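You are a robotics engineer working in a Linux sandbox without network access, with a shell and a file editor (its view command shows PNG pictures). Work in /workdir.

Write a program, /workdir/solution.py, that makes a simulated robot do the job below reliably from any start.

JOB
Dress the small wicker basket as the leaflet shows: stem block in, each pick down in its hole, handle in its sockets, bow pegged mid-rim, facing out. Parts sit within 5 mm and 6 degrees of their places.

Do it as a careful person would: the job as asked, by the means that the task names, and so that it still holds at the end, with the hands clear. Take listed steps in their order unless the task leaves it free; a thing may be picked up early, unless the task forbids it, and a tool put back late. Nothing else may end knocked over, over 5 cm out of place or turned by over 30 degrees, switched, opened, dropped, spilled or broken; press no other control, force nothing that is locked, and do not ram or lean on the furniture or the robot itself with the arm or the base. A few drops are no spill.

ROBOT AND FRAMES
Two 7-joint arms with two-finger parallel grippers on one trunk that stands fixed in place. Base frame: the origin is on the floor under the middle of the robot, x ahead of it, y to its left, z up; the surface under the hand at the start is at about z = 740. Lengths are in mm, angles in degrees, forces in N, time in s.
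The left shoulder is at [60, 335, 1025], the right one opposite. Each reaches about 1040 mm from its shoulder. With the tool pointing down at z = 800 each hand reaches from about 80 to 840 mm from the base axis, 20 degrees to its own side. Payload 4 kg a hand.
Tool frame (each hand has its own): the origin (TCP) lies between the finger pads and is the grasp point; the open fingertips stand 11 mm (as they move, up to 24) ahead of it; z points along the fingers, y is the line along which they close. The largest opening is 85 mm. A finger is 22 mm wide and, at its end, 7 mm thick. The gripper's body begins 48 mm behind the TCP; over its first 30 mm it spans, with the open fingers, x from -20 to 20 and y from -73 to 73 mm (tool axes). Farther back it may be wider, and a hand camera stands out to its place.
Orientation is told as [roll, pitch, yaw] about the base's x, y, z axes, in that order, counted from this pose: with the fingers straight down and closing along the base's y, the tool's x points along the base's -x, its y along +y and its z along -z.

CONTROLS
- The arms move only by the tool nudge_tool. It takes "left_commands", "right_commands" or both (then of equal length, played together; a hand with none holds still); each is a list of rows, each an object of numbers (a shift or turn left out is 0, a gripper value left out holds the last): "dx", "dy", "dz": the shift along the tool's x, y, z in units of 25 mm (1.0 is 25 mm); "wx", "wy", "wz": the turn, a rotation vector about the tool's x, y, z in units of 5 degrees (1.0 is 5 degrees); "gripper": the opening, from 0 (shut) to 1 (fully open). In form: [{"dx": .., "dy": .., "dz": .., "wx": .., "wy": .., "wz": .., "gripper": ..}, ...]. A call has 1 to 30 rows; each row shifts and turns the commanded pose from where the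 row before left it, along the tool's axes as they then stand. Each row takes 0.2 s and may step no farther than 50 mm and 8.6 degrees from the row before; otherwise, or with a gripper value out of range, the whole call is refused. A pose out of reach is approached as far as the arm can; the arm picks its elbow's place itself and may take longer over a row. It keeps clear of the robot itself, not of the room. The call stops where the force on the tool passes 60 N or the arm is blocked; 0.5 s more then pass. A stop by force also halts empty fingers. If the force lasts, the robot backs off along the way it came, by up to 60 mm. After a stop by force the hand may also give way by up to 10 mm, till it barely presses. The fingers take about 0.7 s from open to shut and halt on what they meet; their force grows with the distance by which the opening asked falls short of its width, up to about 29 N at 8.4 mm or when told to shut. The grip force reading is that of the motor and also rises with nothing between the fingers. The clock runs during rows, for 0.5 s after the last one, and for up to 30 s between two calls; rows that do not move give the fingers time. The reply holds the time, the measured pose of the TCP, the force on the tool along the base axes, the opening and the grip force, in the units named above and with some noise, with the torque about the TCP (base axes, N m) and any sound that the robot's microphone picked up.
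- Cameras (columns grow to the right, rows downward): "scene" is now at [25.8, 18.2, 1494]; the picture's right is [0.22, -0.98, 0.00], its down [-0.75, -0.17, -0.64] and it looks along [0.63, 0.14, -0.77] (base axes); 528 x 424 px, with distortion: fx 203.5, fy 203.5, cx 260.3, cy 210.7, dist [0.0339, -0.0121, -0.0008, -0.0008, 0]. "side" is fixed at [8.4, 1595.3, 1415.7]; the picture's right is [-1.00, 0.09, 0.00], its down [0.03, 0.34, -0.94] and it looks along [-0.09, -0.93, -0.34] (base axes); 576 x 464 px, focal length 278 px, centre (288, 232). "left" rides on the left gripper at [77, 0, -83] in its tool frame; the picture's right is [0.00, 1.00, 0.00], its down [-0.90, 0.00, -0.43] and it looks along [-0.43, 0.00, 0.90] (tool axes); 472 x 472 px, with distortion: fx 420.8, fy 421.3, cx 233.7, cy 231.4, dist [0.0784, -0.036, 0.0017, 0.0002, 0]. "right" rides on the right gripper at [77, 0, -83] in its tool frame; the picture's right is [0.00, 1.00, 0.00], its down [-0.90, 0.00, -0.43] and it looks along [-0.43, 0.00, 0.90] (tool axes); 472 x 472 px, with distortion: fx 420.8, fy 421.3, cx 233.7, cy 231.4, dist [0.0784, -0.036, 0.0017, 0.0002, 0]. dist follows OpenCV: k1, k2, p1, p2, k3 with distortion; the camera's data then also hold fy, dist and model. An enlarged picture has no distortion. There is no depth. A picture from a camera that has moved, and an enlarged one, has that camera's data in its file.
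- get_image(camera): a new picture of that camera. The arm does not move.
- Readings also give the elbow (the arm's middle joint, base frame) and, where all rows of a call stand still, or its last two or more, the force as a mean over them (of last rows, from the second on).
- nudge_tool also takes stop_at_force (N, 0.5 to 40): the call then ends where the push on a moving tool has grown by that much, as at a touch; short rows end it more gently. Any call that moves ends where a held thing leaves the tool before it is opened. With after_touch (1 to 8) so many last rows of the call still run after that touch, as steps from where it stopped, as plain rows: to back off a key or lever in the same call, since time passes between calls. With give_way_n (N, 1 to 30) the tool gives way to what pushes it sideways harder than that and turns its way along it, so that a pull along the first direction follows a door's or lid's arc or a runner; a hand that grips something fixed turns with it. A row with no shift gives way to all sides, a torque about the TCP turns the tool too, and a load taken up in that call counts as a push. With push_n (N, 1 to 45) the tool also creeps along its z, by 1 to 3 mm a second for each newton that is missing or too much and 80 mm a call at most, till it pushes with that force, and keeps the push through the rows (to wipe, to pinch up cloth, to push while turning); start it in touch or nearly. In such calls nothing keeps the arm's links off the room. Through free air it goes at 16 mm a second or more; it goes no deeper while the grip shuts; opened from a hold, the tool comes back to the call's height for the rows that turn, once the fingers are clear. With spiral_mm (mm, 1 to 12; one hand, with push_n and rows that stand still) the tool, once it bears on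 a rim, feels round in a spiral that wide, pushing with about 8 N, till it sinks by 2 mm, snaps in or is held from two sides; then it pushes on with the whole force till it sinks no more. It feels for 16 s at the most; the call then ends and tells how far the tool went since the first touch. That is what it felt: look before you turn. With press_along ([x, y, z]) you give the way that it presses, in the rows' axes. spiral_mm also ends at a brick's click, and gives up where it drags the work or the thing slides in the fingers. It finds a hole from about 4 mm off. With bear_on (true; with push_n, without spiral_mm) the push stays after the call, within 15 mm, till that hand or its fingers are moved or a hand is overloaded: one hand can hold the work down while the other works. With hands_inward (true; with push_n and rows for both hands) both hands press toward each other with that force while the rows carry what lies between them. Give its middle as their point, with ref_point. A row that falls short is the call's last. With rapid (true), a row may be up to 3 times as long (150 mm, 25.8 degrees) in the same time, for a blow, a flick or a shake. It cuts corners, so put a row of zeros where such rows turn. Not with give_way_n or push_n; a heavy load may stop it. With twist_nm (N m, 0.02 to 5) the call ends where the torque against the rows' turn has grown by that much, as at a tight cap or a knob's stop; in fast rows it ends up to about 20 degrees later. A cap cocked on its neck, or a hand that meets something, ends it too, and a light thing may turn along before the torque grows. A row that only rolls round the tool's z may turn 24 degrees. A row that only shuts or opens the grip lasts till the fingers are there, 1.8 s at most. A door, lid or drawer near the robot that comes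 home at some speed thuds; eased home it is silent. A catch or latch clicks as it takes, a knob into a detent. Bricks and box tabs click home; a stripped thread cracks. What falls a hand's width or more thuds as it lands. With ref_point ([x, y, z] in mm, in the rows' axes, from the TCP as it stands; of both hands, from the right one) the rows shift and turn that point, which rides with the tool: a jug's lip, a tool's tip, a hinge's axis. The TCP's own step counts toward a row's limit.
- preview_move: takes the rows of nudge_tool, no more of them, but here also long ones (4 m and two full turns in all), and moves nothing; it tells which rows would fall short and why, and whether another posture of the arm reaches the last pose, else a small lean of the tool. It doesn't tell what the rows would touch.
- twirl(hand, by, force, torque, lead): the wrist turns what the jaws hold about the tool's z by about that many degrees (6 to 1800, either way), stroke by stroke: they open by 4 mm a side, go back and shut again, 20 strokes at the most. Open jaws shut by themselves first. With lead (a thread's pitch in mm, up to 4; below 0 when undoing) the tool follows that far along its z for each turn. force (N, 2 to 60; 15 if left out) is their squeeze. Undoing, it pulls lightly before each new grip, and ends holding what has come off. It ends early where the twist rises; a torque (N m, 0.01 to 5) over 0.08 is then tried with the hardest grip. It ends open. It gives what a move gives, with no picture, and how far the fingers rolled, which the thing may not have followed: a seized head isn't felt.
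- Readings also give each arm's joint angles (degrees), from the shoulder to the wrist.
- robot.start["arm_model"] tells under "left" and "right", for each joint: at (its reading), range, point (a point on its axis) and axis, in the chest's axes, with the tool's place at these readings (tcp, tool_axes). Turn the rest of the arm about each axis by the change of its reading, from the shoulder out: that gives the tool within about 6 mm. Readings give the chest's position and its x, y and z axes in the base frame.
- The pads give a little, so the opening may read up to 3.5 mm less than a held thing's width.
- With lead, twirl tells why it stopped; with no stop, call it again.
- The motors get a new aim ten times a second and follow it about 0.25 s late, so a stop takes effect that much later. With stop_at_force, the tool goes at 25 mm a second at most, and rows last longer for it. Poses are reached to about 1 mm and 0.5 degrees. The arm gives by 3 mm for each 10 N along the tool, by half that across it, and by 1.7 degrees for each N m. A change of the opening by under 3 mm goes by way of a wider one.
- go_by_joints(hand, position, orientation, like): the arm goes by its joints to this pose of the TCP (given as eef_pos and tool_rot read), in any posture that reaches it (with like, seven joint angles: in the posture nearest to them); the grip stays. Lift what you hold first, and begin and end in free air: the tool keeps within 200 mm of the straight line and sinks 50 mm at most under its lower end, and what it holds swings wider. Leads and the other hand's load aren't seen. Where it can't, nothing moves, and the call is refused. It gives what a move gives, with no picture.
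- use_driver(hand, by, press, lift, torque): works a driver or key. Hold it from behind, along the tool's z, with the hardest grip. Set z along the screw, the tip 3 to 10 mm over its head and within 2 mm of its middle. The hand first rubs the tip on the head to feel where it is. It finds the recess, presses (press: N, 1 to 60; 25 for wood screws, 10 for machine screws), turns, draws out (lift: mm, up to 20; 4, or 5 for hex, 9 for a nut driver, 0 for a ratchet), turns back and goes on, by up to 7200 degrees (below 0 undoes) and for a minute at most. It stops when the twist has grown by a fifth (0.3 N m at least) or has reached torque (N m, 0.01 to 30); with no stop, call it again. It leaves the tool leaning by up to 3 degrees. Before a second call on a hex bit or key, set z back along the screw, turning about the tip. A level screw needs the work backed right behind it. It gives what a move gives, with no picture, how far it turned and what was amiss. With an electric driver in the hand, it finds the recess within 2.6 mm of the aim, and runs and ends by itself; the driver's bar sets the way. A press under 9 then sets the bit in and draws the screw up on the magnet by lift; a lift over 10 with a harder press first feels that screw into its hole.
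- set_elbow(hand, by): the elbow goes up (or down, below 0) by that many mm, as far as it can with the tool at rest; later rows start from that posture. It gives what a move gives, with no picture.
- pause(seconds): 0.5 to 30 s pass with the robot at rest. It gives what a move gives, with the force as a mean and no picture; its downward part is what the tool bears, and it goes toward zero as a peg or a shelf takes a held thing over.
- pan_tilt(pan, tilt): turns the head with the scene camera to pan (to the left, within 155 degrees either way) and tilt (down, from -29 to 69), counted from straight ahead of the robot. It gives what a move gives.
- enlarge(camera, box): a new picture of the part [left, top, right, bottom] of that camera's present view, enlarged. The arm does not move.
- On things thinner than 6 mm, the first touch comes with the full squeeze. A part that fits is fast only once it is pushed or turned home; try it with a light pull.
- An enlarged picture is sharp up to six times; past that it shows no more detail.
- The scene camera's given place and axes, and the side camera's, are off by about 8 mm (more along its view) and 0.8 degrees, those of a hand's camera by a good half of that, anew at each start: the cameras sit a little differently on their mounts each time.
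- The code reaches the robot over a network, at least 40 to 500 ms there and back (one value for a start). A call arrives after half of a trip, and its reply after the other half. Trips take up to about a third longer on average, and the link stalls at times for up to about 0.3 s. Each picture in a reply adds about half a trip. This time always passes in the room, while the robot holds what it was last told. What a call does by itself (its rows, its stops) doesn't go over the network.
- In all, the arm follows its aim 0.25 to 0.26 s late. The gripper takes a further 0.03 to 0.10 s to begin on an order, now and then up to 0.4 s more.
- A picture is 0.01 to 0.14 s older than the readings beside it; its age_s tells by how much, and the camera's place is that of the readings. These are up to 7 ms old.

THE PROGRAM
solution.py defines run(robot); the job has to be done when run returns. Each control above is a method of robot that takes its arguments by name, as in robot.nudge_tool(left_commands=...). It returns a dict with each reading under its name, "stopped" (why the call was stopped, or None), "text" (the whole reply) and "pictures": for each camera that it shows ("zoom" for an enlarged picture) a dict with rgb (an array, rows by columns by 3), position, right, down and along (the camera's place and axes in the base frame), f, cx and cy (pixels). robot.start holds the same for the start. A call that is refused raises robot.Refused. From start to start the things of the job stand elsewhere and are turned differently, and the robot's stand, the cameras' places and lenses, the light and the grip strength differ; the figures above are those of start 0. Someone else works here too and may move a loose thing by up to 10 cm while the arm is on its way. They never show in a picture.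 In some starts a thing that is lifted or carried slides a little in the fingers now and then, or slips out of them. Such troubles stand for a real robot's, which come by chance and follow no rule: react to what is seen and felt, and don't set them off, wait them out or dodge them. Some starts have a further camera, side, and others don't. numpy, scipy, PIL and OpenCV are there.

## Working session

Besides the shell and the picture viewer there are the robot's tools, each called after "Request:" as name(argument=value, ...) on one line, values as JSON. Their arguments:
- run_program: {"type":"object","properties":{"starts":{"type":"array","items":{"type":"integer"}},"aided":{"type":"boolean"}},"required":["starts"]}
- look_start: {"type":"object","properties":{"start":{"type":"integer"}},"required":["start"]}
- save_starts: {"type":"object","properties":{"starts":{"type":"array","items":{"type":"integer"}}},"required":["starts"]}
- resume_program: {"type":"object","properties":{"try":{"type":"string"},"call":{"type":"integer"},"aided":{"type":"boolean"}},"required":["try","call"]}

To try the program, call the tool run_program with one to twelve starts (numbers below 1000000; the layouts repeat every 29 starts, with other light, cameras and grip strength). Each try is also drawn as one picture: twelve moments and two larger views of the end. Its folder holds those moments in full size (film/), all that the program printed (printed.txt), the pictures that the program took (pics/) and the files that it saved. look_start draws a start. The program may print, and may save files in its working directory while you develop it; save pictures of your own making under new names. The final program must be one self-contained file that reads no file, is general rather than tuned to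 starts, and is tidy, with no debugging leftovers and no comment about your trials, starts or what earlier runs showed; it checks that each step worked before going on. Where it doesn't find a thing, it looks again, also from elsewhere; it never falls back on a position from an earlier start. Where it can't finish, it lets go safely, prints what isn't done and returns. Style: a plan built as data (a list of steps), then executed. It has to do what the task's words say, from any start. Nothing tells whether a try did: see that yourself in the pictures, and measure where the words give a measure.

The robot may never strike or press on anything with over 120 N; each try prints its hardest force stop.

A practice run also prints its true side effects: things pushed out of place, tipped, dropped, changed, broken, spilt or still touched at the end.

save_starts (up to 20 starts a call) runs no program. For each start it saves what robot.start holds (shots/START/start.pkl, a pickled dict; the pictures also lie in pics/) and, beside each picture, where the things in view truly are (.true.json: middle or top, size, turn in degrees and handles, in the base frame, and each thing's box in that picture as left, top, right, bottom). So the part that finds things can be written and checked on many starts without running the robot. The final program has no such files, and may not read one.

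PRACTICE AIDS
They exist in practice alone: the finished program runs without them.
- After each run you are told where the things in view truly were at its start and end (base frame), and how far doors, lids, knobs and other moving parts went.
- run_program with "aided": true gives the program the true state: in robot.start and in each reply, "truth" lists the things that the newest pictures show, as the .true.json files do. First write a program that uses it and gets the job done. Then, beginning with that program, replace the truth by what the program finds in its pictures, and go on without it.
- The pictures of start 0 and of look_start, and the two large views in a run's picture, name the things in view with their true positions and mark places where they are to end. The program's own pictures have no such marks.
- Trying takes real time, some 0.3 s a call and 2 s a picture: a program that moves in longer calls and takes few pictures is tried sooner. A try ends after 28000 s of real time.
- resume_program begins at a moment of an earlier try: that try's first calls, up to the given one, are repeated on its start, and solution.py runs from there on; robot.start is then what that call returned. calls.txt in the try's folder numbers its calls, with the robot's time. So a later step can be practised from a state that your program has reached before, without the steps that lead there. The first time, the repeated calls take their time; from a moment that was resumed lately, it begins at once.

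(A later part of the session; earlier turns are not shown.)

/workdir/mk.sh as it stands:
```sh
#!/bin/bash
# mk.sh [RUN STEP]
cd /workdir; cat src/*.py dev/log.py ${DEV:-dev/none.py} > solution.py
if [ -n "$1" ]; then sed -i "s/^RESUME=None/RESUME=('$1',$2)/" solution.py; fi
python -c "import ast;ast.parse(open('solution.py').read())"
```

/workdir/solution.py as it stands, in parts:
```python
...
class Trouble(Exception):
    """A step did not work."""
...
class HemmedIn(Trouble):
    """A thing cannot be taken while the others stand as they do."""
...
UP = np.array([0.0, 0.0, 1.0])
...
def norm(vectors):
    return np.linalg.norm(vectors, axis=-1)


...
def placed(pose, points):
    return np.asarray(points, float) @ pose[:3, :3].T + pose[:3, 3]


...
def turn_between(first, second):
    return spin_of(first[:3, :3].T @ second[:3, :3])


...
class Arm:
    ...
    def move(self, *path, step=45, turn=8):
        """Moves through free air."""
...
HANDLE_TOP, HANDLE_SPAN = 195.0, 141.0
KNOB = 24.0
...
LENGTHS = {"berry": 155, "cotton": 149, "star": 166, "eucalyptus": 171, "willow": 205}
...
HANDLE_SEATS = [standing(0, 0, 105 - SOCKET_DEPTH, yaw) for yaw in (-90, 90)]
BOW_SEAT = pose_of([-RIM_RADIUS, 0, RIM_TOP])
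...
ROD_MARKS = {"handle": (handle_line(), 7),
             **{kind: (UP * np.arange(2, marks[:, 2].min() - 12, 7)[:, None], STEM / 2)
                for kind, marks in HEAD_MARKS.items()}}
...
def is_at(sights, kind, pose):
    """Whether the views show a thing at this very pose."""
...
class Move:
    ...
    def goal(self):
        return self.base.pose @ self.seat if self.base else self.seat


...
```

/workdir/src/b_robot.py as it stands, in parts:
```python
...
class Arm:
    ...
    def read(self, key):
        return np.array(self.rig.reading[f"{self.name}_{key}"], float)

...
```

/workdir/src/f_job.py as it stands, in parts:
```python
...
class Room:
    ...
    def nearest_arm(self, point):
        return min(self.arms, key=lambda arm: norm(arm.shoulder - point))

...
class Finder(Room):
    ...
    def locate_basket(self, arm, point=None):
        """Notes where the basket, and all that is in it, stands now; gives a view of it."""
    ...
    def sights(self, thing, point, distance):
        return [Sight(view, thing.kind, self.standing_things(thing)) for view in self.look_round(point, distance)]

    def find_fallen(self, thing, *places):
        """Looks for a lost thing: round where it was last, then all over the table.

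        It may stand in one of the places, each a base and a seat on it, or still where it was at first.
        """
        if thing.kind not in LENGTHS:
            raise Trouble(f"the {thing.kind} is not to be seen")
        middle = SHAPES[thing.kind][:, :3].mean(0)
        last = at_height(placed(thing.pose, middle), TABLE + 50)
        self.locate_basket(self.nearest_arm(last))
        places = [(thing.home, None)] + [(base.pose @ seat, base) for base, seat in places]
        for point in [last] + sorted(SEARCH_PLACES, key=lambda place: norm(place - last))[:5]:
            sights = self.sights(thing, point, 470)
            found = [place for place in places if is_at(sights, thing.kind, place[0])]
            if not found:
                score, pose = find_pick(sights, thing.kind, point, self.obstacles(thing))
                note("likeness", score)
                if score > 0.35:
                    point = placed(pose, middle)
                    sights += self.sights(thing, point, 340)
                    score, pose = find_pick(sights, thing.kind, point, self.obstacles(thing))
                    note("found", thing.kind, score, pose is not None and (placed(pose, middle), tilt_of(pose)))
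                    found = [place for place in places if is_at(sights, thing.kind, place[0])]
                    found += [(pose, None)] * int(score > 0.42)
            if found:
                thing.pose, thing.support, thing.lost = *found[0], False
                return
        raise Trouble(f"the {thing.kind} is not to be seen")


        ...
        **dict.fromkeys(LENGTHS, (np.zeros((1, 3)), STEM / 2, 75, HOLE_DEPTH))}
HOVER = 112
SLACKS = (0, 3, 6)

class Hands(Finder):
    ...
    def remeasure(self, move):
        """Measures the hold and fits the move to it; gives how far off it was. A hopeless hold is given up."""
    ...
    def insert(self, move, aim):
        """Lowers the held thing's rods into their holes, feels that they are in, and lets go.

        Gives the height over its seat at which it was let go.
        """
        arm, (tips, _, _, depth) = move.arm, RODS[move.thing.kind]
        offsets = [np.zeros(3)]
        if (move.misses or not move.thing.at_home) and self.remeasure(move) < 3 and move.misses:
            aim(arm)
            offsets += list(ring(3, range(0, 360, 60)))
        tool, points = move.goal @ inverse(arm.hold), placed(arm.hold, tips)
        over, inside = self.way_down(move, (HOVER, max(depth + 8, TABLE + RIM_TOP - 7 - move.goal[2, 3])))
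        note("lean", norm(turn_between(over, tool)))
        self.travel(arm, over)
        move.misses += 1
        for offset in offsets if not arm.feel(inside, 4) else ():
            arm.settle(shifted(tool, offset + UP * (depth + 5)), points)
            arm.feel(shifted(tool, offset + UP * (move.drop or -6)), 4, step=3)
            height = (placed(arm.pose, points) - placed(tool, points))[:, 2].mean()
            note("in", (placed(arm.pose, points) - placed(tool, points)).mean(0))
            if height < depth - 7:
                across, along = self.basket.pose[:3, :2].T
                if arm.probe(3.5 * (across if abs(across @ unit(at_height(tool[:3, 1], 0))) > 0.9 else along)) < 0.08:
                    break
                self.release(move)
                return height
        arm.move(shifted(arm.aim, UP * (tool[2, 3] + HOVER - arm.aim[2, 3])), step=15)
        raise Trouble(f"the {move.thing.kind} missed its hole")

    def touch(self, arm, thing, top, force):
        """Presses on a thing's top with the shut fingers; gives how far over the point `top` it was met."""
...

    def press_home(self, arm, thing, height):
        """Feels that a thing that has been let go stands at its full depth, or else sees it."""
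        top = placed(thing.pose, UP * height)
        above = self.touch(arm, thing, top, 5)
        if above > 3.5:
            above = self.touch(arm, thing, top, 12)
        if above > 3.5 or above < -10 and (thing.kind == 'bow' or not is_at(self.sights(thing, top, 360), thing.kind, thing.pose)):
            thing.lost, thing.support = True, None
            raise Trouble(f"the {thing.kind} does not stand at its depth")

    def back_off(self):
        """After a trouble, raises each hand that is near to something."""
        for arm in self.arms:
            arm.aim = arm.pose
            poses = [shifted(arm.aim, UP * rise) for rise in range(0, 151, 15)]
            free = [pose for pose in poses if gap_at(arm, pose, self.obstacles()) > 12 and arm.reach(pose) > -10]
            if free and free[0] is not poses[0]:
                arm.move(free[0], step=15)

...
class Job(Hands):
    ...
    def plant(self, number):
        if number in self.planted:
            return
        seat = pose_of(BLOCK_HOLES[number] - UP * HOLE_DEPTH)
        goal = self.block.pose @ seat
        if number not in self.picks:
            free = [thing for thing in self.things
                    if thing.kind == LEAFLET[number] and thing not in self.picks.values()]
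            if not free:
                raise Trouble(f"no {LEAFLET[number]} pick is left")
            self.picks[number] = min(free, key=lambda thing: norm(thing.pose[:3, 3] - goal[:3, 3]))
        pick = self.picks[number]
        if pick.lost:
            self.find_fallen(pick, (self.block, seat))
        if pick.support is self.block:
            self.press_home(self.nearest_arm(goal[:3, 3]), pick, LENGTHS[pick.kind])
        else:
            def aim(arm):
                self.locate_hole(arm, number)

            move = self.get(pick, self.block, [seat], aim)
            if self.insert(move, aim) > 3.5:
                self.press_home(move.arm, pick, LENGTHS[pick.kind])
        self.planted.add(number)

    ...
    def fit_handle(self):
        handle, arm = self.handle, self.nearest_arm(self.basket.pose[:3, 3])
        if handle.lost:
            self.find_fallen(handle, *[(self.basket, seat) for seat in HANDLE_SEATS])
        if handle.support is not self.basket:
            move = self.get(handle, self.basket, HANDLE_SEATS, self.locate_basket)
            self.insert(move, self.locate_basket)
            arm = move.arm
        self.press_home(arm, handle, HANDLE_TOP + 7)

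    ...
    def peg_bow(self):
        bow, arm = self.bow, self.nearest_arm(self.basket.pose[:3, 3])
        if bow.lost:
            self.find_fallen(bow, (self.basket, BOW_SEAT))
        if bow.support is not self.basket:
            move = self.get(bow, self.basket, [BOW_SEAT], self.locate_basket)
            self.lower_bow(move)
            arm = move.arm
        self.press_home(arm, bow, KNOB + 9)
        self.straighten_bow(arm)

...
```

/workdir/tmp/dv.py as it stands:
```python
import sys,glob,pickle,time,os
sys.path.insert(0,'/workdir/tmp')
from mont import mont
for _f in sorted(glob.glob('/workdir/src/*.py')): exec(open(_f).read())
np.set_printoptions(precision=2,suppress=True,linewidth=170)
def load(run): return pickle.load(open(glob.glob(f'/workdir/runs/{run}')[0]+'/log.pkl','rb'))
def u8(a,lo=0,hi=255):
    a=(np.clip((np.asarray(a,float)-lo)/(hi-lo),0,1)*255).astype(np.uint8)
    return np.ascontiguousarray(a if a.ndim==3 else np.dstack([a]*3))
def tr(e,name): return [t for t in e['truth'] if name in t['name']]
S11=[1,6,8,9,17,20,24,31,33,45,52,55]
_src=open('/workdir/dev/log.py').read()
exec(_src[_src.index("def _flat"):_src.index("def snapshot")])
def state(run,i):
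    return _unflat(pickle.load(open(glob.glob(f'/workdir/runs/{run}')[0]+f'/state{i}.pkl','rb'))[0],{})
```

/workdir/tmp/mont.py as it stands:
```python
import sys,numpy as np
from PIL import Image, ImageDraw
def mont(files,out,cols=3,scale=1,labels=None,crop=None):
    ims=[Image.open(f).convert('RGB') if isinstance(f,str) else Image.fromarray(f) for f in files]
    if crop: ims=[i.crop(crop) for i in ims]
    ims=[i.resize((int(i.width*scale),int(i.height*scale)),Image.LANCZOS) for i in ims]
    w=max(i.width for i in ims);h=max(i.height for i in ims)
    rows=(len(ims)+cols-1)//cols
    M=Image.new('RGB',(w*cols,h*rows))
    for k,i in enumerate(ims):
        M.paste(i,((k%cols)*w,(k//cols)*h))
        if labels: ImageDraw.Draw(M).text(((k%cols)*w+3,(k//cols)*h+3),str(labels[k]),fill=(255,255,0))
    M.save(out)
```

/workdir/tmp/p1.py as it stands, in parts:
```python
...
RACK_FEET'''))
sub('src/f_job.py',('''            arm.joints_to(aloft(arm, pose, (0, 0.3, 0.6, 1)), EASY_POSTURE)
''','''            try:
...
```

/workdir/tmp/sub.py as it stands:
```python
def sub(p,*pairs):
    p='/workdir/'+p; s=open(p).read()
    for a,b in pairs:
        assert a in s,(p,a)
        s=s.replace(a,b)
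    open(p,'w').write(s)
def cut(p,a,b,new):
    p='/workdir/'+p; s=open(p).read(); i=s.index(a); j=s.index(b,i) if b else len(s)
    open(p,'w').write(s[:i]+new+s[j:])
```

Request:
run_program(starts=[33,46], aided=true)

```text
start 33: the program ran to its end; ended at 2870 s after 1510 calls; force stops 0; side effects: none; picture: runs/038_start33/film.png
truly, at the start (base frame, mm): small wicker basket middle [616.0, 134.0, 795.0], turned -91.0 degrees; drilled stem block middle [448.0, 154.0, 762.0], turned -106.0 degrees; red berry pick middle [495.0, -141.0, 827.0], turned -90.0 degrees; cotton boll pick middle [420.0, 383.0, 825.0], turned -90.0 degrees; yellow star pick middle [421.0, -64.0, 833.0], turned -90.0 degrees; yellow star pick middle [496.0, 460.0, 833.0], turned -90.0 degrees; cotton boll pick middle [420.0, -141.0, 825.0], turned -90.0 degrees; red berry pick middle [421.0, 459.0, 827.0], turned -90.0 degrees; eucalyptus pick middle [494.0, 383.0, 835.0], turned -90.0 degrees; willow leaf pick middle [569.0, -64.0, 853.0], turned -90.0 degrees; willow leaf pick middle [569.0, 460.0, 853.0], turned -90.0 degrees; willow leaf pick middle [569.0, -140.0, 853.0], turned -90.0 degrees; willow leaf pick middle [569.0, 385.0, 853.0], turned -90.0 degrees; eucalyptus pick middle [494.0, -65.0, 835.0], turned -90.0 degrees; twisted basket handle middle [555.0, 558.0, 849.0], turned 0.0 degrees; pegged gingham bow middle [539.0, -238.0, 826.0], turned -90.0 degrees
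truly, at the end (base frame, mm): small wicker basket middle [610.0, 132.0, 795.0], turned -92.0 degrees; drilled stem block middle [610.0, 131.0, 768.0], turned -92.0 degrees; red berry pick middle [591.0, 37.0, 834.0], turned -36.0 degrees; cotton boll pick middle [595.0, 204.0, 831.0], turned -39.0 degrees; yellow star pick middle [470.0, -15.0, 779.0], turned 53.0 degrees; yellow star pick middle [496.0, 460.0, 833.0], turned -90.0 degrees; cotton boll pick middle [590.0, 80.0, 832.0], turned -137.0 degrees; red berry pick middle [595.0, 249.0, 834.0], turned 94.0 degrees; eucalyptus pick middle [632.0, 225.0, 842.0], turned 13.0 degrees; willow leaf pick middle [627.0, 143.0, 860.0], turned 162.0 degrees; willow leaf pick middle [623.0, 58.0, 860.0], turned 52.0 degrees; willow leaf pick middle [625.0, 98.0, 860.0], turned -62.0 degrees; willow leaf pick middle [629.0, 185.0, 860.0], turned 116.0 degrees; eucalyptus pick middle [443.0, -9.0, 773.0], turned -5.0 degrees; twisted basket handle middle [555.0, 558.0, 849.0], turned 0.0 degrees; pegged gingham bow middle [539.0, -238.0, 826.0], turned -90.0 degrees
willow pick in hole 3: dropped on purpose
willow pick in hole 4: dropped on purpose
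willow pick in hole 2: dropped on purpose
willow pick in hole 5: dropped on purpose
eucalyptus pick in hole 1: dropped on purpose
eucalyptus pick in hole 1: the eucalyptus lies too crooked in the fingers
eucalyptus pick in hole 6: dropped on purpose
eucalyptus pick in hole 6: the eucalyptus lies under the heads of others
cotton pick in hole 8: dropped on purpose
cotton pick in hole 8: the cotton missed its hole
cotton pick in hole 11: dropped on purpose
berry pick in hole 7: dropped on purpose
berry pick in hole 12: dropped on purpose
berry pick in hole 12: the fingers did not get the berry
star pick in hole 10: dropped on purpose
Not done: eucalyptus pick in hole 6; star pick in hole 10; star pick in hole 9; looking the picks over

start 46: the program ran to its end; ended at 2722 s after 1641 calls; force stops 0; side effects: cotton pick on the floor; berry pick on the floor; picture: runs/038_start46/film.png
truly, at the start (base frame, mm): small wicker basket middle [723.0, 136.0, 795.0], turned -87.0 degrees; drilled stem block middle [546.0, 134.0, 762.0], turned -105.0 degrees; red berry pick middle [595.0, -141.0, 827.0], turned -90.0 degrees; cotton boll pick middle [520.0, 383.0, 825.0], turned -90.0 degrees; yellow star pick middle [521.0, -64.0, 833.0], turned -90.0 degrees; yellow star pick middle [596.0, 460.0, 833.0], turned -90.0 degrees; cotton boll pick middle [520.0, -141.0, 825.0], turned -90.0 degrees; red berry pick middle [521.0, 459.0, 827.0], turned -90.0 degrees; eucalyptus pick middle [594.0, 383.0, 835.0], turned -90.0 degrees; willow leaf pick middle [669.0, -64.0, 853.0], turned -90.0 degrees; willow leaf pick middle [669.0, 460.0, 853.0], turned -90.0 degrees; willow leaf pick middle [669.0, -140.0, 853.0], turned -90.0 degrees; willow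 leaf pick middle [669.0, 385.0, 853.0], turned -90.0 degrees; eucalyptus pick middle [594.0, -65.0, 835.0], turned -90.0 degrees; twisted basket handle middle [655.0, 558.0, 849.0], turned 0.0 degrees; pegged gingham bow middle [639.0, -238.0, 826.0], turned -90.0 degrees
truly, at the end (base frame, mm): small wicker basket middle [717.0, 130.0, 795.0], turned -88.0 degrees; drilled stem block middle [717.0, 130.0, 768.0], turned -87.0 degrees; red berry pick middle [705.0, 33.0, 834.0], turned -109.0 degrees; cotton boll pick middle [347.0, 556.0, 10.0], turned -151.0 degrees; yellow star pick middle [580.0, 37.0, 754.0], turned -104.0 degrees; yellow star pick middle [676.0, 159.0, 864.0], turned -120.0 degrees; cotton boll pick middle [596.0, 62.0, 750.0], turned 21.0 degrees; red berry pick middle [210.0, 631.0, 10.0], turned 135.0 degrees; eucalyptus pick middle [733.0, 224.0, 842.0], turned 123.0 degrees; willow leaf pick middle [733.0, 139.0, 860.0], turned 127.0 degrees; willow leaf pick middle [740.0, 58.0, 860.0], turned -6.0 degrees; willow leaf pick middle [739.0, 101.0, 860.0], turned -163.0 degrees; willow leaf pick middle [731.0, 183.0, 860.0], turned -177.0 degrees; eucalyptus pick middle [741.0, 17.0, 842.0], turned -32.0 degrees; twisted basket handle middle [655.0, 558.0, 849.0], turned 0.0 degrees; pegged gingham bow middle [639.0, -238.0, 826.0], turned -90.0 degrees
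stem block in: the block left the fingers
willow pick in hole 3: dropped on purpose
willow pick in hole 3: the willow missed its hole
willow pick in hole 4: dropped on purpose
willow pick in hole 2: dropped on purpose
willow pick in hole 5: dropped on purpose
eucalyptus pick in hole 1: dropped on purpose
eucalyptus pick in hole 1: the eucalyptus missed its hole
eucalyptus pick in hole 6: dropped on purpose
cotton pick in hole 8: dropped on purpose
cotton pick in hole 8: the cotton is not to be seen
cotton pick in hole 8: given up
cotton pick in hole 11: dropped on purpose
cotton pick in hole 11: the cotton left the fingers
cotton pick in hole 11: the cotton missed its hole
cotton pick in hole 11: the cotton missed its hole
berry pick in hole 7: dropped on purpose
berry pick in hole 7: the berry is not to be seen
berry pick in hole 7: given up
berry pick in hole 12: dropped on purpose
berry pick in hole 12: the berry missed its hole
star pick in hole 10: dropped on purpose
star pick in hole 10: the star lies too crooked in the fingers
star pick in hole 10: the star left the fingers
star pick in hole 10: the fingers did not get the star
star pick in hole 9: dropped on purpose
Not done: cotton pick in hole 8; cotton pick in hole 11; berry pick in hole 7; star pick in hole 10; star pick in hole 9; looking the picks over
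```

```bash
cd /workdir && grep -E "DROP|FALLEN|TROUBLE| take |by joints|hold|GAVEUP|SLIP|CRASH" runs/038_start33/out.txt | cut -c1-200 | tail -n +3
```

```text
 203 take willow left az -40.00 tilt 10.00 at 180.00 drop 0 base block lean 10.00
 216 DROP 2 8 23 32 14.00
 220 TROUBLE dropped on purpose
 302 FALLEN willow from [568.3 -64.2 855.3] [([469.0, 14.0, 754.0], 84, 44.0)] est (array([475. ,  11.6, 753.5]), 84) pics 31
 302 by joints left [ 102.    23.2   24.6  130.2   72.7   42.6 -137.7]
 328 take willow right az 15.00 tilt 60.00 at 85.00 drop 0 base block lean 27.64
 371 hold [[-0.2 -0.   6.4]] 0.15
 447 take willow left az -70.00 tilt 20.00 at 180.00 drop 0 base block lean 20.00
 461 DROP 0 14 27 36 14.00
 465 TROUBLE dropped on purpose
 526 FALLEN willow from [ 570.3 -140.2  832.6] [([542.0, -18.0, 778.0], 104, 47.0)] est (array([541.4, -19. , 774.8]), 107) pics 52
 526 take willow right az 150.00 tilt 80.00 at 95.00 drop 0 base None lean 40.05
 558 by joints right [  74.8   15.5   10.8  131.5   90.4   36.8 -125.7]
 667 FALLEN willow from [487.8  40.1 749.7] [([451.0, 135.0, 754.0], 84, 9.0)] est (array([456.4, 130.5, 754.2]), 82) pics 63
 688 take willow right az 165.00 tilt 60.00 at 180.00 drop 0 base block lean 26.53
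 725 hold [[2.7 1.4 6.8]] 0.56
 757 take willow left az -70.00 tilt 10.00 at 180.00 drop 0 base block lean 10.00
 771 DROP 24 12 23 32 14.00
 777 TROUBLE dropped on purpose
 841 FALLEN willow from [631.5 186.6 861.3] [([406.0, 86.0, 751.0], 82, 109.0)] est (array([402.2,  86.7, 751.5]), 83) pics 79
 841 by joints left [ 107.9   15.7   25.3  129.6   52.    52.5 -134.6]
 865 take willow right az 180.00 tilt 60.00 at 85.00 drop 0 base block lean 23.04
 903 hold [[-1.1  0.3  4.1]] 0.07
 942 take willow left az -60.00 tilt 15.00 at 180.00 drop 0 base block lean 15.00
 958 DROP 21 28 59 68 14.00
 965 TROUBLE dropped on purpose
1000 by joints left [-128.1   -5.  -125.7  122.1  -11.7   30.4   12.8]
1030 FALLEN willow from [585.4 367.5 980.8] [([491.0, 294.0, 755.0], 84, 111.0)] est (array([497.8, 296.1, 752.9]), 84) pics 95
1047 take willow right az 0.00 tilt 50.00 at 180.00 drop 0 base block lean 34.07
1085 hold [[-0.4 -3.   6.7]] 0.14
1120 take eucalyptus left az -80.00 tilt 10.00 at 149.00 drop 0 base block lean 10.00
1134 DROP 1 15 23 32 14.00
1137 TROUBLE dropped on purpose
1175 by joints left [-135.3  -12.6 -125.7  114.5  -23.8   35.1   24.7]
1203 FALLEN eucalyptus from [495.1 382.7 842.2] [([540.0, 316.0, 752.0], 84, -58.0)] est (array([542.3, 317.3, 751.6]), 83) pics 111
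1203 take eucalyptus right az 180.00 tilt 110.00 at 65.00 drop 0 base None lean 26.81
1345 FALLEN eucalyptus from [479.4  60.  747.6] [([451.0, 137.0, 752.0], 84, 20.0)] est (array([452. , 139. , 751.4]), 83) pics 122
1345 by joints left [ 112.3   15.8   46.   133.4   54.8   41.9 -129.7]
1361 take eucalyptus left az 15.00 tilt 70.00 at 149.00 drop 0 base block lean 19.83
1400 hold [[ 7.7 -4.6 -1. ]] 0.06
1409 TROUBLE the eucalyptus lies too crooked in the fingers
1466 FALLEN eucalyptus from [475.4 199.6 742. ] [([522.0, 150.0, 751.0], 84, 11.0)] est (array([523.9, 150.5, 752. ]), 84) pics 137
1490 take eucalyptus right az 45.00 tilt 60.00 at 75.00 drop 12 base block lean 48.74
1544 hold [[-0.6 -0.1  0.8]] 0.14
1597 take eucalyptus right az 70.00 tilt 20.00 at 149.00 drop 0 base block lean 20.00
1611 DROP 24 12 19 28 14.00
1617 TROUBLE dropped on purpose
1687 FALLEN eucalyptus from [624.6  17.2 833.6] [([446.0, -13.0, 774.0], 106, 1.0)] est (array([446. , -17.6, 775. ]), 105) pics 153
1687 TROUBLE the eucalyptus lies under the heads of others
1687 GAVEUP eucalyptus
1687 by joints right [ 105.7   18.1   23.7  130.7   67.6   47.6 -133.1]
1709 take cotton left az -10.00 tilt 10.00 at 132.00 drop 0 base block lean 10.00
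1722 DROP 24 21 27 36 14.00
1729 TROUBLE dropped on purpose
1784 FALLEN cotton from [587.2 213.7 871.1] [([428.0, 314.0, 750.0], 84, -102.0)] est (array([432.7, 312.5, 751. ]), 83) pics 165
1811 take cotton right az 15.00 tilt 60.00 at 95.00 drop 0 base block lean 26.71
1857 hold [[ 2.2  0.1 -3.3]] 0.07
1877 TROUBLE the cotton missed its hole
1907 hold [[-0.4  0.3  0.5]] 0.04
1956 take cotton left az 0.00 tilt 15.00 at 132.00 drop 0 base block lean 15.00
1969 DROP 13 22 29 38 14.00
1975 TROUBLE dropped on purpose
2006 by joints right [ 87.8  -4.8   0.3 121.9  56.4  64.6 -95.4]
2034 FALLEN cotton from [493. -49. 864.] [([495.0, -73.0, 788.0], 83, 150.0)] est (array([495. , -74.4, 787.4]), 81) pics 185
2034 take cotton left az 0.00 tilt 100.00 at 95.00 drop 0 base None lean 19.13
2174 FALLEN cotton from [511.4 142.9 744. ] [([444.0, 170.0, 750.0], 85, 67.0)] est (array([442.9, 171.5, 750.1]), 83) pics 196
2193 take cotton right az 0.00 tilt 60.00 at 95.00 drop 0 base block lean 23.46
2234 hold [[ 2.2  0.4 -1.3]] 0.11
2268 take berry left az -60.00 tilt 10.00 at 138.00 drop 0 base block lean 10.00
2282 DROP 9 25 29 38 14.00
2287 TROUBLE dropped on purpose
2324 by joints left [-96.6 -10.8 -73.8 117.4 -25.9  43.8  33.3]
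2348 FALLEN berry from [465.  406.4 863.9] [([479.0, 373.0, 793.0], 129, -83.0)] est (array([480.1, 369.9, 787.5]), 129) pics 212
2348 take berry right az 0.00 tilt 80.00 at 55.00 drop 0 base None lean 49.07
2481 FALLEN berry from [518.7 160.6 744.1] [([455.0, 132.0, 750.0], 85, -56.0)] est (array([455.2, 132.7, 749.5]), 84) pics 223
2495 take berry left az 180.00 tilt 40.00 at 138.00 drop 0 base block lean 44.10
2534 hold [[ 2.7 -3.1  1.1]] 0.12
2567 take berry right az 60.00 tilt 15.00 at 138.00 drop 0 base block lean 15.00
2581 DROP 2 17 23 32 14.00
2585 TROUBLE dropped on purpose
2640 FALLEN berry from [ 493.7 -140.4  853.1] [([659.0, -314.0, 750.0], 84, -64.0)] est (array([ 659. , -313.4,  751. ]), 83) pics 239
2651 take berry right az 180.00 tilt 70.00 at 95.00 drop 9 base block lean 13.41
2665 TROUBLE the fingers did not get the berry
2726 FALLEN berry from [ 590.4 -348.4  742.1] [([659.0, -314.0, 750.0], 84, -64.0)] est (array([ 658.8, -313.8,  750.9]), 84) pics 251
2739 take berry right az 165.00 tilt 70.00 at 138.00 drop 0 base block lean 20.12
2782 hold [[ 0.5  8.8 -2.6]] 1.48
2800 hold [[2.2 8.3 1.4]] 0.09
2828 by joints right [ 19.9  39.8   9.2 117.6  56.8 -62.2 -31.9]
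2848 take star left az 0.00 tilt 10.00 at 151.00 drop 3 base block lean 10.00
2861 DROP 4 23 28 37 14.00
2865 TROUBLE dropped on purpose
2865 GAVEUP star
```

```bash
cd /workdir && grep -E "DROP|FALLEN|TROUBLE| take |by joints|hold|GAVEUP|SLIP|CRASH|seated" runs/038_start46/out.txt | cut -c1-200
```

```text
  97 holder [655.3 555.3 740. ] -0.23 0.58
 115 take block left az -90.00 tilt 10.00 at 42.00 drop 34 base basket lean 10.00
 131 SLIP stopped in row 6 (left hand): the held thing left the tool; the commanded pose is now the measured one 0.00 [547.2 134.9 864.9] [546.8 132.7 809.2]
 131 TROUBLE the block left the fingers
 139 take block left az -90.00 tilt 10.00 at 42.00 drop 34 base basket lean 10.00
 175 seated 0.92
 186 take willow left az -30.00 tilt 25.00 at 180.00 drop 0 base block lean 25.00
 198 DROP 6 9 25 34 14.00
 202 TROUBLE dropped on purpose
 268 FALLEN willow from [682.2 -32.2 863.8] [([550.0, 13.0, 754.0], 84, -126.0)] est (array([550.9,  11.4, 753.4]), 83) pics 34
 268 by joints left [  78.4   20.8   17.   130.8   96.5   33.4 -132.8]
 292 take willow right az 195.00 tilt 60.00 at 85.00 drop 0 base block lean 27.27
 325 hold [[ 1.8 -0.3  3.2]] 0.17
 344 TROUBLE the willow missed its hole
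 362 hold [[ 1.4  1.  -0.2]] 0.12
 419 take willow right az 60.00 tilt 50.00 at 180.00 drop 0 base block lean 50.00
 437 DROP 31 15 27 36 14.00
 444 TROUBLE dropped on purpose
 491 FALLEN willow from [742.9 104.3 842.6] [([620.0, 238.0, 754.0], 84, 149.0)] est (array([621.6, 247.1, 754.6]), 83) pics 54
 491 by joints left [   1.2   14.7  -31.9  132.6   98.    33.7 -127.9]
 508 take willow left az 210.00 tilt 50.00 at 85.00 drop 0 base block lean 42.21
 547 hold [[ 1.5 -1.7  9. ]] 0.11
 580 take willow left az -70.00 tilt 40.00 at 180.00 drop 0 base block lean 40.00
 593 DROP 26 12 23 32 14.00
 598 TROUBLE dropped on purpose
 648 FALLEN willow from [740.2 188.  842.9] [([665.0, 319.0, 753.0], 84, 145.0)] est (array([669.9, 325.5, 753.2]), 83) pics 70
 662 take willow left az 195.00 tilt 50.00 at 180.00 drop 0 base block lean 36.06
 700 hold [[ 0.9 10.5  9.2]] 0.20
 735 take willow left az -50.00 tilt 30.00 at 180.00 drop 9 base block lean 30.00
 747 DROP 2 28 59 68 14.00
 751 TROUBLE dropped on purpose
 794 FALLEN willow from [670.4 460.6 855.8] [([615.0, 355.0, 781.0], 106, 135.0)] est (array([613.2, 355.9, 777. ]), 108) pics 86
 794 take willow left az 180.00 tilt 110.00 at 180.00 drop 0 base None lean 1.57
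 912 FALLEN willow from [636.9  -3.4 749.7] [([568.0, 68.0, 753.0], 84, 49.0)] est (array([574.6,  63.6, 752.9]), 83) pics 97
 912 by joints left [  77.    21.    18.5  130.7   89.1   37.  -141.6]
 933 take willow right az 180.00 tilt 50.00 at 75.00 drop 0 base block lean 33.33
 966 hold [[2.1 2.  8.2]] 0.46
 995 by joints right [ 20.9  52.2  18.4  81.2 -89.8  52.1 113.4]
1019 take eucalyptus left az -70.00 tilt 35.00 at 149.00 drop 0 base block lean 35.00
1030 DROP 0 15 23 32 14.00
1034 TROUBLE dropped on purpose
1076 FALLEN eucalyptus from [595.3 384.  831.4] [([563.0, 304.0, 752.0], 83, 71.0)] est (array([567.2, 309.3, 751.9]), 83) pics 113
1089 take eucalyptus left az 180.00 tilt 50.00 at 149.00 drop 0 base block lean 33.06
1123 hold [[1.3 3.9 7.7]] 0.19
1141 TROUBLE the eucalyptus missed its hole
1160 hold [[-4.9  5.9 -0.3]] 0.17
1197 take eucalyptus right az 70.00 tilt 45.00 at 149.00 drop 0 base block lean 45.00
1212 DROP 6 14 21 30 14.00
1216 TROUBLE dropped on purpose
1236 by joints right [ 95.9   1.   36.2 117.6  60.8  43.7 -84.2]
1276 FALLEN eucalyptus from [625.3 -50.2 863.9] [([610.0, 38.0, 752.0], 84, -19.0)] est (array([611.7,  39.2, 751.7]), 83) pics 132
1276 by joints left [ 61.2  22.3   8.7 128.3 -74.5 -32.4  44.8]
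1293 take eucalyptus left az 150.00 tilt 60.00 at 75.00 drop 18 base block lean 36.54
1324 hold [[ 2.9 -0.7 -0.2]] 0.11
1370 take cotton left az -10.00 tilt 10.00 at 132.00 drop 0 base block lean 10.00
1381 DROP 6 21 27 36 14.00
1385 TROUBLE dropped on purpose
1431 FALLEN cotton from [543.6 358.8 865.1] [([346.0, 555.0, 10.0], 85, -150.0)] est False pics 148
1431 TROUBLE the cotton is not to be seen
1431 TROUBLE given up
1431 GAVEUP cotton
1431 by joints right [110.3  -2.6  17.7 122.3  57.2  66.2 -99.4]
1448 take cotton left az 0.00 tilt 20.00 at 132.00 drop 0 base block lean 20.00
1460 DROP 18 22 29 38 14.00
1465 TROUBLE dropped on purpose
1522 FALLEN cotton from [633.5  -2.8 864. ] [([604.0, -53.0, 786.0], 81, 163.0)] est (array([601.6, -59. , 784.8]), 81) pics 160
1522 take cotton left az 15.00 tilt 80.00 at 25.00 drop 0 base None lean 14.86
1554 by joints right [ 65.2  15.8  14.8 128.6 -83.3 -29.   56.2]
1586 SLIP stopped in row 7 (left hand): the held thing left the tool; the commanded pose is now the measured one 0.10 [592.9 112.4 793. ] [617.7 103.6 767.7]
1586 TROUBLE the cotton left the fingers
1636 FALLEN cotton from [617.7 103.6 767.7] [([562.0, 136.0, 749.0], 85, -124.0)] est (array([561.1, 137.3, 750.8]), 83) pics 171
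1658 take cotton right az 0.00 tilt 60.00 at 95.00 drop 0 base block lean 22.64
1695 hold [[3.8 0.5 0.3]] 0.18
1712 TROUBLE the cotton missed its hole
1730 hold [[-10.5  -0.1  -1.1]] 0.31
1755 TROUBLE the cotton missed its hole
1755 GAVEUP cotton
1778 take berry left az -20.00 tilt 10.00 at 138.00 drop 0 base block lean 10.00
1780 by joints left [173.2 -29.1 149.6  81.9  29.4  51.5 -34.3]
1800 DROP 32 25 29 38 14.00
1808 TROUBLE dropped on purpose
1854 FALLEN berry from [695.  245.2 843.7] [([210.0, 631.0, 10.0], 84, 135.0)] est False pics 190
1854 TROUBLE the berry is not to be seen
1854 TROUBLE given up
1854 GAVEUP berry
1854 by joints right [ 90.2  -1.7  -1.7 121.   56.3  65.7 -98.4]
1870 take berry left az 0.00 tilt 25.00 at 138.00 drop 0 base block lean 25.00
1882 DROP 14 17 23 32 14.00
1886 TROUBLE dropped on purpose
1952 FALLEN berry from [661.4 -31.5 865.4] [([210.0, 631.0, 10.0], 84, 135.0)] est (array([589. ,  18.8, 756.5]), 91) pics 202
1952 by joints left [ 81.5  22.6  30.9 128.4 -78.6 -24.2  45.9]
1988 take berry right az 30.00 tilt 60.00 at 85.00 drop 9 base block lean 41.97
2028 hold [[6.2 5.8 2.7]] 2.55
2044 hold [[-1.6 -2.3  0. ]] 1.12
2063 hold [[-0.4 -1.3  0.3]] 0.09
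2081 TROUBLE the berry missed its hole
2109 hold [[ 7.8  5.2 -0.1]] 0.29
2155 take star left az 0.00 tilt 20.00 at 151.00 drop 0 base block lean 20.00
2166 DROP 4 21 27 36 14.00
2170 TROUBLE dropped on purpose
2240 FALLEN star from [528.6 -56.9 866.5] [([592.0, 28.0, 758.0], 100, -40.0)] est (array([592.1,  26.6, 758.8]), 100) pics 227
2240 by joints left [ 83.7  22.9  36.7 129.7 -73.  -21.5  40.8]
2270 take star left az 135.00 tilt 70.00 at 85.00 drop 18 base block lean 53.72
2311 hold [[-3.2 -1.4  0.4]] 1.00
2325 hold [[ 3.5  1.6 -0.6]] 2.35
2339 hold [[-1.  -0.1  1.5]] 0.05
2346 TROUBLE the star lies too crooked in the fingers
2402 FALLEN star from [520.3 187.9 741.9] [([581.0, 151.0, 745.0], 91, 41.0)] est (array([581.2, 150.9, 744.7]), 89) pics 248
2402 take star left az 75.00 tilt 80.00 at 65.00 drop 15 base None lean 9.81
2416 by joints left [  67.1   16.3   24.9  131.    87.4   25.8 -129.1]
2479 by joints left [-127.2  -23.7 -152.4   96.3   -7.5   38.3   -9. ]
2515 FALLEN star from [652.5   1.5 748. ] [([576.0, 30.0, 754.0], 97, -98.0)] est (array([577.4,  29.4, 753.8]), 95) pics 259
2515 take star left az 30.00 tilt 80.00 at 105.00 drop 0 base None lean 20.15
2546 by joints left [ 74.9  19.7  16.1 132.8 -79.5 -33.4  44.2]
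2576 SLIP stopped in row 9 (left hand): the held thing left the tool; the commanded pose is now the measured one 0.00 [550.4  39.2 784.4] [652.6   1.8 762.1]
2576 TROUBLE the star left the fingers
2636 FALLEN star from [652.6   1.8 762.1] [([580.0, 35.0, 754.0], 97, -103.0)] est (array([580.6,  35.3, 754. ]), 95) pics 270
2636 take star right az -45.00 tilt 80.00 at 105.00 drop 0 base None lean 15.25
2663 by joints left [ 78.   19.7  21.5 133.2 -78.3 -31.1  43. ]
2689 TROUBLE the fingers did not get the star
2689 GAVEUP star
2698 take star left az 0.00 tilt 15.00 at 151.00 drop 0 base block lean 15.00
2710 DROP 40 22 33 42 14.00
2717 TROUBLE dropped on purpose
2717 GAVEUP star
```

```bash
cd /workdir && awk '($1>=1636 && $1<=1760)||($1>=2060 && $1<=2135)||($1>=320 && $1<=385)||($1>=1120 && $1<=1180)' runs/038_start46/out.txt | grep -v "is_at\|likeness\|found\|route loo\|sightings" | cut -c1-150; echo; awk '($1>=1855 && $1<=1935)' runs/038_start33/out.txt | cut -c1-150; awk '($1>=2400 && $1<=2690)' runs/038_start46/out.txt | grep -v "is_at\|likeness\|found\|route loo\|sightings\|basket\|by joints"| cut -c1-150
```

```text
 325 hold [[ 1.8 -0.3  3.2]] 0.17
 325 lean 14.00
 343 in [-0.1  1.  34.1]
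 344 TROUBLE the willow missed its hole
 362 hold [[ 1.4  1.  -0.2]] 0.12
 365 basket [724.6 135.  740. ] 2.75 0.58
 365 hole 2 7 None
 365 lean 14.00
 382 in [ 0.   0.2 33.4]
 384 in [ 2.3  0.5 35.2]
1123 hold [[1.3 3.9 7.7]] 0.19
1123 lean 14.00
1139 in [-0.  -0.4 36.6]
1141 TROUBLE the eucalyptus missed its hole
1160 hold [[-4.9  5.9 -0.3]] 0.17
1160 lean 14.00
1180 in [-0.  -0.1  2.4]
1636 FALLEN cotton from [617.7 103.6 767.7] [([562.0, 136.0, 749.0], 85, -124.0)] est (array([561.1, 137.3, 750.8]), 83) pics 171
1658 basket [718.1 128.8 740. ] 2.45 0.74
1658 hole 10 6 [ 0.3 -0.2  0. ]
1658 take cotton right az 0.00 tilt 60.00 at 95.00 drop 0 base block lean 22.64
1669 gripped False 2.50 [-0.1  0.7  0.7]
1673 drawn [0. 0. 1.] True 0.10
1695 hold [[3.8 0.5 0.3]] 0.18
1695 lean 14.00
1711 in [ 0.7  1.  37.4]
1712 TROUBLE the cotton missed its hole
1730 hold [[-10.5  -0.1  -1.1]] 0.31
1730 lean 14.00
1750 in [0.5 1.6 2.3]
1752 probe [ 1.3 -4.3]
1755 TROUBLE the cotton missed its hole
1755 GAVEUP cotton
1755 == 17 letting go call 1094 pic 189
2063 hold [[-0.4 -1.3  0.3]] 0.09
2063 lean 14.00
2079 in [ 0.   0.5 32.9]
2081 TROUBLE the berry missed its hole
2109 hold [[ 7.8  5.2 -0.1]] 0.29
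2109 lean 14.00
2125 in [-1.1 -0.  17.7]
2128 probe [14. -7.]

1857 sightings 3
1857 hold [[ 2.2  0.1 -3.3]] 0.07
1857 lean 14.00
1875 in [ 0.5  0.3 32.3]
1877 TROUBLE the cotton missed its hole
1907 sightings 3
1907 hold [[-0.4  0.3  0.5]] 0.04
1913 basket [610.9 131.5 740. ] -1.25 0.71
1913 hole 7 6 [-0.  -0.1  0. ]
1913 lean 14.00
1934 in [0.2 0.3 2.6]
2402 FALLEN star from [520.3 187.9 741.9] [([581.0, 151.0, 745.0], 91, 41.0)] est (array([581.2, 150.9, 744.7]), 89) pics 248
2402 take star left az 75.00 tilt 80.00 at 65.00 drop 15 base None lean 9.81
2431 gripped False 9.90 [-0.4 -0.1  1.5]
2436 drawn [0. 0. 1.] True -0.80
2515 FALLEN star from [652.5   1.5 748. ] [([576.0, 30.0, 754.0], 97, -98.0)] est (array([577.4,  29.4, 753.8]), 95) pics 259
2515 take star left az 30.00 tilt 80.00 at 105.00 drop 0 base None lean 20.15
2566 gripped False 3.60 [ 0.2 -0.7  1.8]
2571 drawn [0. 0. 1.] True 0.00
2576 SLIP stopped in row 9 (left hand): the held thing left the tool; the commanded pose is now the measured one 0.00 [550.4  39.2 784.4] [652.6   1.8
2576 TROUBLE the star left the fingers
2636 FALLEN star from [652.6   1.8 762.1] [([580.0, 35.0, 754.0], 97, -103.0)] est (array([580.6,  35.3, 754. ]), 95) pics 270
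2636 take star right az -45.00 tilt 80.00 at 105.00 drop 0 base None lean 15.25
2686 gripped False 0.10 [-0.6  0.7  4.8]
2689 TROUBLE the fingers did not get the star
2689 GAVEUP star
2689 == 22 letting go call 1625 pic 281
2689 == 23 star pick in hole 9 call 1625 pic 281
```

```bash
cd /workdir && grep -h " probe " runs/0[23]*/out.txt | sed 's/[][]/ /g' | awk '{d=$3-$4; if(d<0)d=-d; if(d<14) printf "%.0f ",d}'; echo; ls runs | tr '\n' ' '; cat > tmp/bw.py <<'EOF'
exec(open('/workdir/tmp/dv.py').read())
ims=[]
for run in sorted(glob.glob('/workdir/runs/03[0-3]*'))[:4]:
    try: L=pickle.load(open(run+'/log.pkl','rb'))
    except Exception: continue
    E=[e for e in L if e['cam']!='scene' and 'bow' in e['tag']]
    for e in (E[0],E[-1]): ims.append(e['pic']['rgb'][...,:3])
ims=ims[:6]
cv2.imwrite('/workdir/tmp/a.png',np.vstack([np.hstack(ims[i::2]) for i in (0,1)])[...,::-1])
EOF
python tmp/bw.py
```

```text
1 2 13 4 2 3 5 2 2 14 1 0 8 8 6 9 12 14 6 
003_start0 004_start0 005_start0 006_start0 007_start0 008_start0 009_start0 009_start3 010_start0 011_start1 011_start17 011_start20 011_start24 011_start31 011_start33 011_start45 011_start52 011_start55 011_start6 011_start8 011_start9 012_start0 013_start0 014_start0 015_start0 016_start0 017_start0 018_start0 019_start0 020_start0 020_start1 020_start6 020_start9 021_start0 021_start1 021_start20 021_start24 021_start6 021_start8 022_start9 023_start9 024_start9 025_start9 026_start0 026_start9 027_start0 028_start19 028_start23 028_start35 028_start37 028_start46 028_start49 028_start51 028_start53 029_start0 030_start0 031_start0 032_start19 032_start22 032_start35 032_start49 033_start30 033_start58 034_start60 034_start72 035_start0 036_start30 036_start9 037_start36 037_start58 038_start33 038_start46 Traceback (most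 recent call last):
  File "/workdir/tmp/bw.py", line 7, in <module>
    for e in (E[0],E[-1]): ims.append(e['pic']['rgb'][...,:3])
              ~^^^
IndexError: list index out of range
```

```bash
cd /workdir && sed -i "s#runs/03\[0-3\]\*'))\[:4\]#runs/028*'))[:3]#" tmp/bw.py && python tmp/bw.py; grep -l "bow\b.*left the\|SLIP" runs/*/out.txt | wc -l; grep -h "left the fingers" runs/*/out.txt | awk '{print $4}' | sort | uniq -c; grep -l "handle\|bow" dev/e1[0-9].py; head -c 600 dev/e13.py
```

```text
10
      5 berry
      1 block
      5 cotton
      1 recent
      1 self.obstacles()),
      2 star
      2 willow
dev/e10.py
dev/e12.py
dev/e13.py
dev/e14.py
dev/e18.py

RESUME=None
def run(robot):
    job=Job(robot); JOB[0]=job
    try:
        job.get_ready(); job.calibrate(); job.find_racks(); job.find_bow(); job.find_basket()
        arm=job.arms[1]; bow=job.bow
        def tb(tag):
            arm.view(); note(tag,[(t['centre'],t['tilt'],t['yaw'],t['foot_top_z']) for t in truth(job.rig,'bow')],arm.width,arm.read('wrist_force'),arm.read('moment')*100)
        tb('start')
        seat=job.basket.pose@pose_of([-RIM_RADIUS,0,RIM_TOP])
        note('seat',seat[:3,3],yaw_of(seat))
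        axes=leaning(0,10); tool=pose_of(UP*KNOB-axes[:,2]*16,axes)
        job.
```

View /workdir/tmp/a.png

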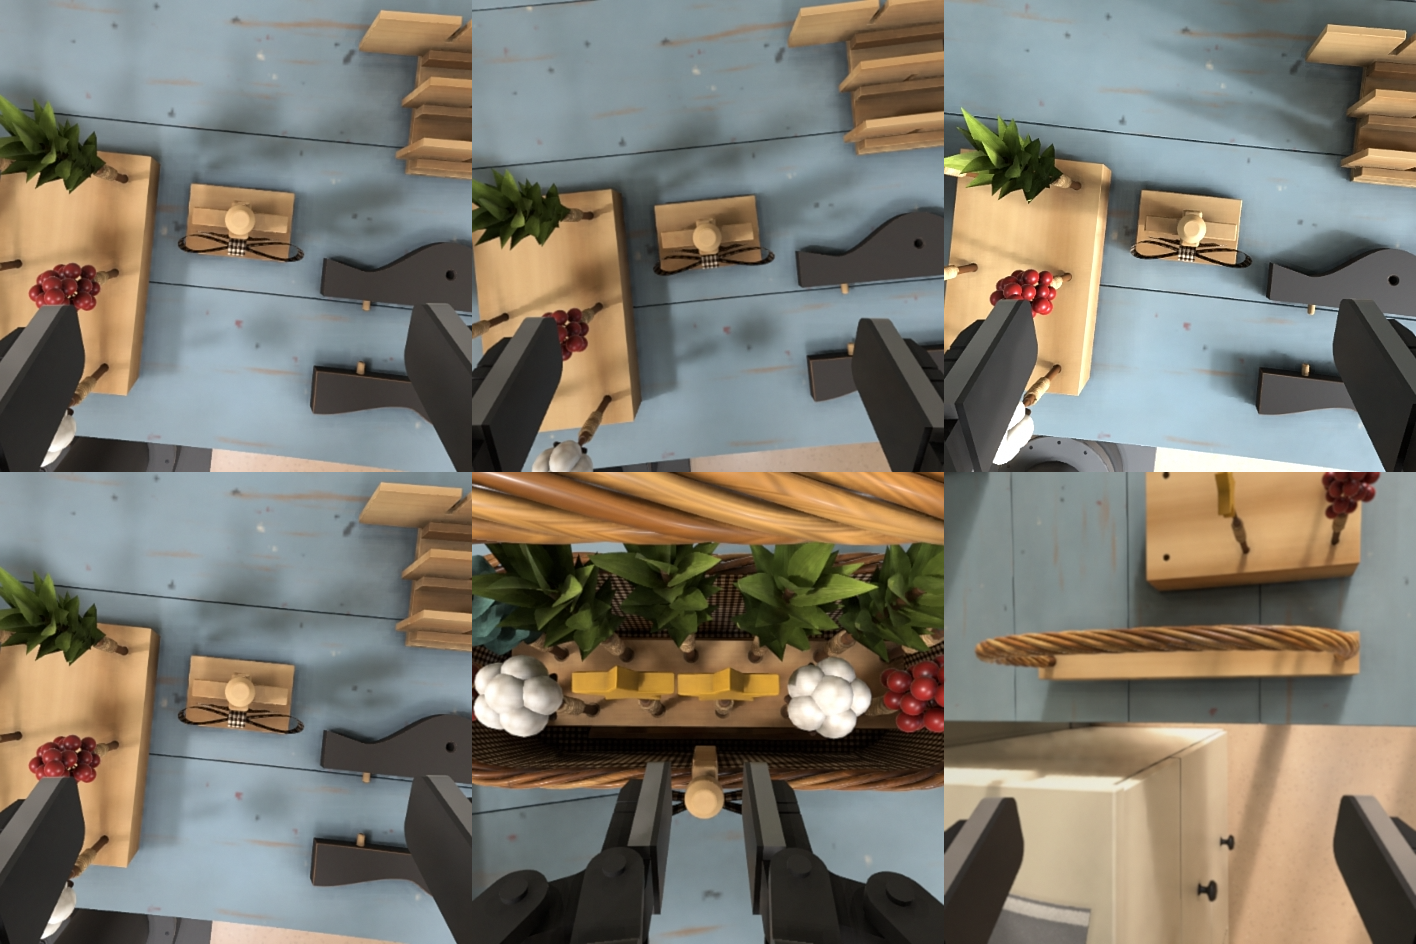

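```bash
cd /workdir && python - <<'EOF'
import sys; sys.path.insert(0,'/workdir/tmp')
from sub import *
cut('src/f_job.py','    def press_home(self','    def back_off(self','''    def stands_at(self, arm, thing, pose):
        """Presses a thing down; tells whether it is felt, or else seen, to stand at this pose."""
        top = placed(pose, UP * TOPS[thing.kind])
        above = self.touch(arm, thing, top, 5)
        if above > 3.5:
            above = self.touch(arm, thing, top, 12)
        if above < -10:
            return thing.kind in ROD_MARKS and is_at(self.sights(thing, top, 360), thing.kind, pose)
        return above <= 3.5

    def press_home(self, arm, thing):
        if not self.stands_at(arm, thing, thing.pose):
            thing.lost, thing.support = True, None
            raise Trouble(f"the {thing.kind} does not stand at its depth")

    def feel_for(self, thing, seats):
        """Tells whether a lost thing has dropped back to where it stood, or onto a seat on the basket."""
        self.locate_basket(self.nearest_arm(self.basket.pose[:3, 3]))
        seat = min((self.basket.pose @ seat for seat in seats), key=lambda seat: norm(turn_between(seat, thing.pose)))
        for pose, base in ((thing.home, None), (seat, self.basket)):
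            if norm(pose[:2, 3] - thing.pose[:2, 3]) < 40:
                if self.stands_at(self.nearest_arm(pose[:3, 3]), thing, pose):
                    thing.pose, thing.support, thing.lost = pose, base, False
        return not thing.lost

''')
sub('src/f_job.py',('''HOVER = 112
''','''TOPS = {"handle": HANDLE_TOP + 7, "bow": KNOB + 9, **LENGTHS}
HOVER = 112
'''),
('''        if thing.kind not in LENGTHS:
            raise Trouble(f"the {thing.kind} is not to be seen")
        middle =''','''        middle ='''),
('''        """Looks for a lost thing: round where it was last, then all over the table.''','''        """Looks for a lost pick: round where it was last, then all over the table.'''),
('''            self.press_home(self.nearest_arm(goal[:3, 3]), pick, LENGTHS[pick.kind])''','''            self.press_home(self.nearest_arm(goal[:3, 3]), pick)'''),
('''                self.press_home(move.arm, pick, LENGTHS[pick.kind])''','''                self.press_home(move.arm, pick)'''),
('''        if handle.lost:
            self.find_fallen(handle, *[(self.basket, seat) for seat in HANDLE_SEATS])
''','''        if handle.lost and not self.feel_for(handle, HANDLE_SEATS):
            raise HemmedIn("the handle is neither in its holder nor in its sockets")
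'''),
('''self.press_home(arm, handle, HANDLE_TOP + 7)''','''self.press_home(arm, handle)'''),
('''        if bow.lost:
            self.find_fallen(bow, (self.basket, BOW_SEAT))
''','''        if bow.lost and not self.feel_for(bow, [BOW_SEAT]):
            raise HemmedIn("the bow is neither on its stand nor on the rim")
'''),
('''self.press_home(arm, bow, KNOB + 9)''','''self.press_home(arm, bow)'''),
('''        if (move.misses or not move.thing.at_home) and self.remeasure(move) < 3 and move.misses:
            aim(arm)
''','''        slid = (move.misses or not move.thing.at_home) and self.remeasure(move) > 3
        if move.misses > (1 if slid else 0):
            aim(arm)
'''))
EOF
timeout 200 python tmp/dry.py 0 9 | cut -c1-50,200-400; ./mk.sh; python -c "import ast;ast.parse(open('solution.py').read())"; python -m pyflakes solution.py 2>&1 | head
```

```text
0 5s cpu 549s [623. 144.] l-90/0/30 l-40/10/0 l-80
9 5s cpu 580s [549.  57.] l-90/0/30 l-100/10/0 r60
python3.13: No module named pyflakes
```

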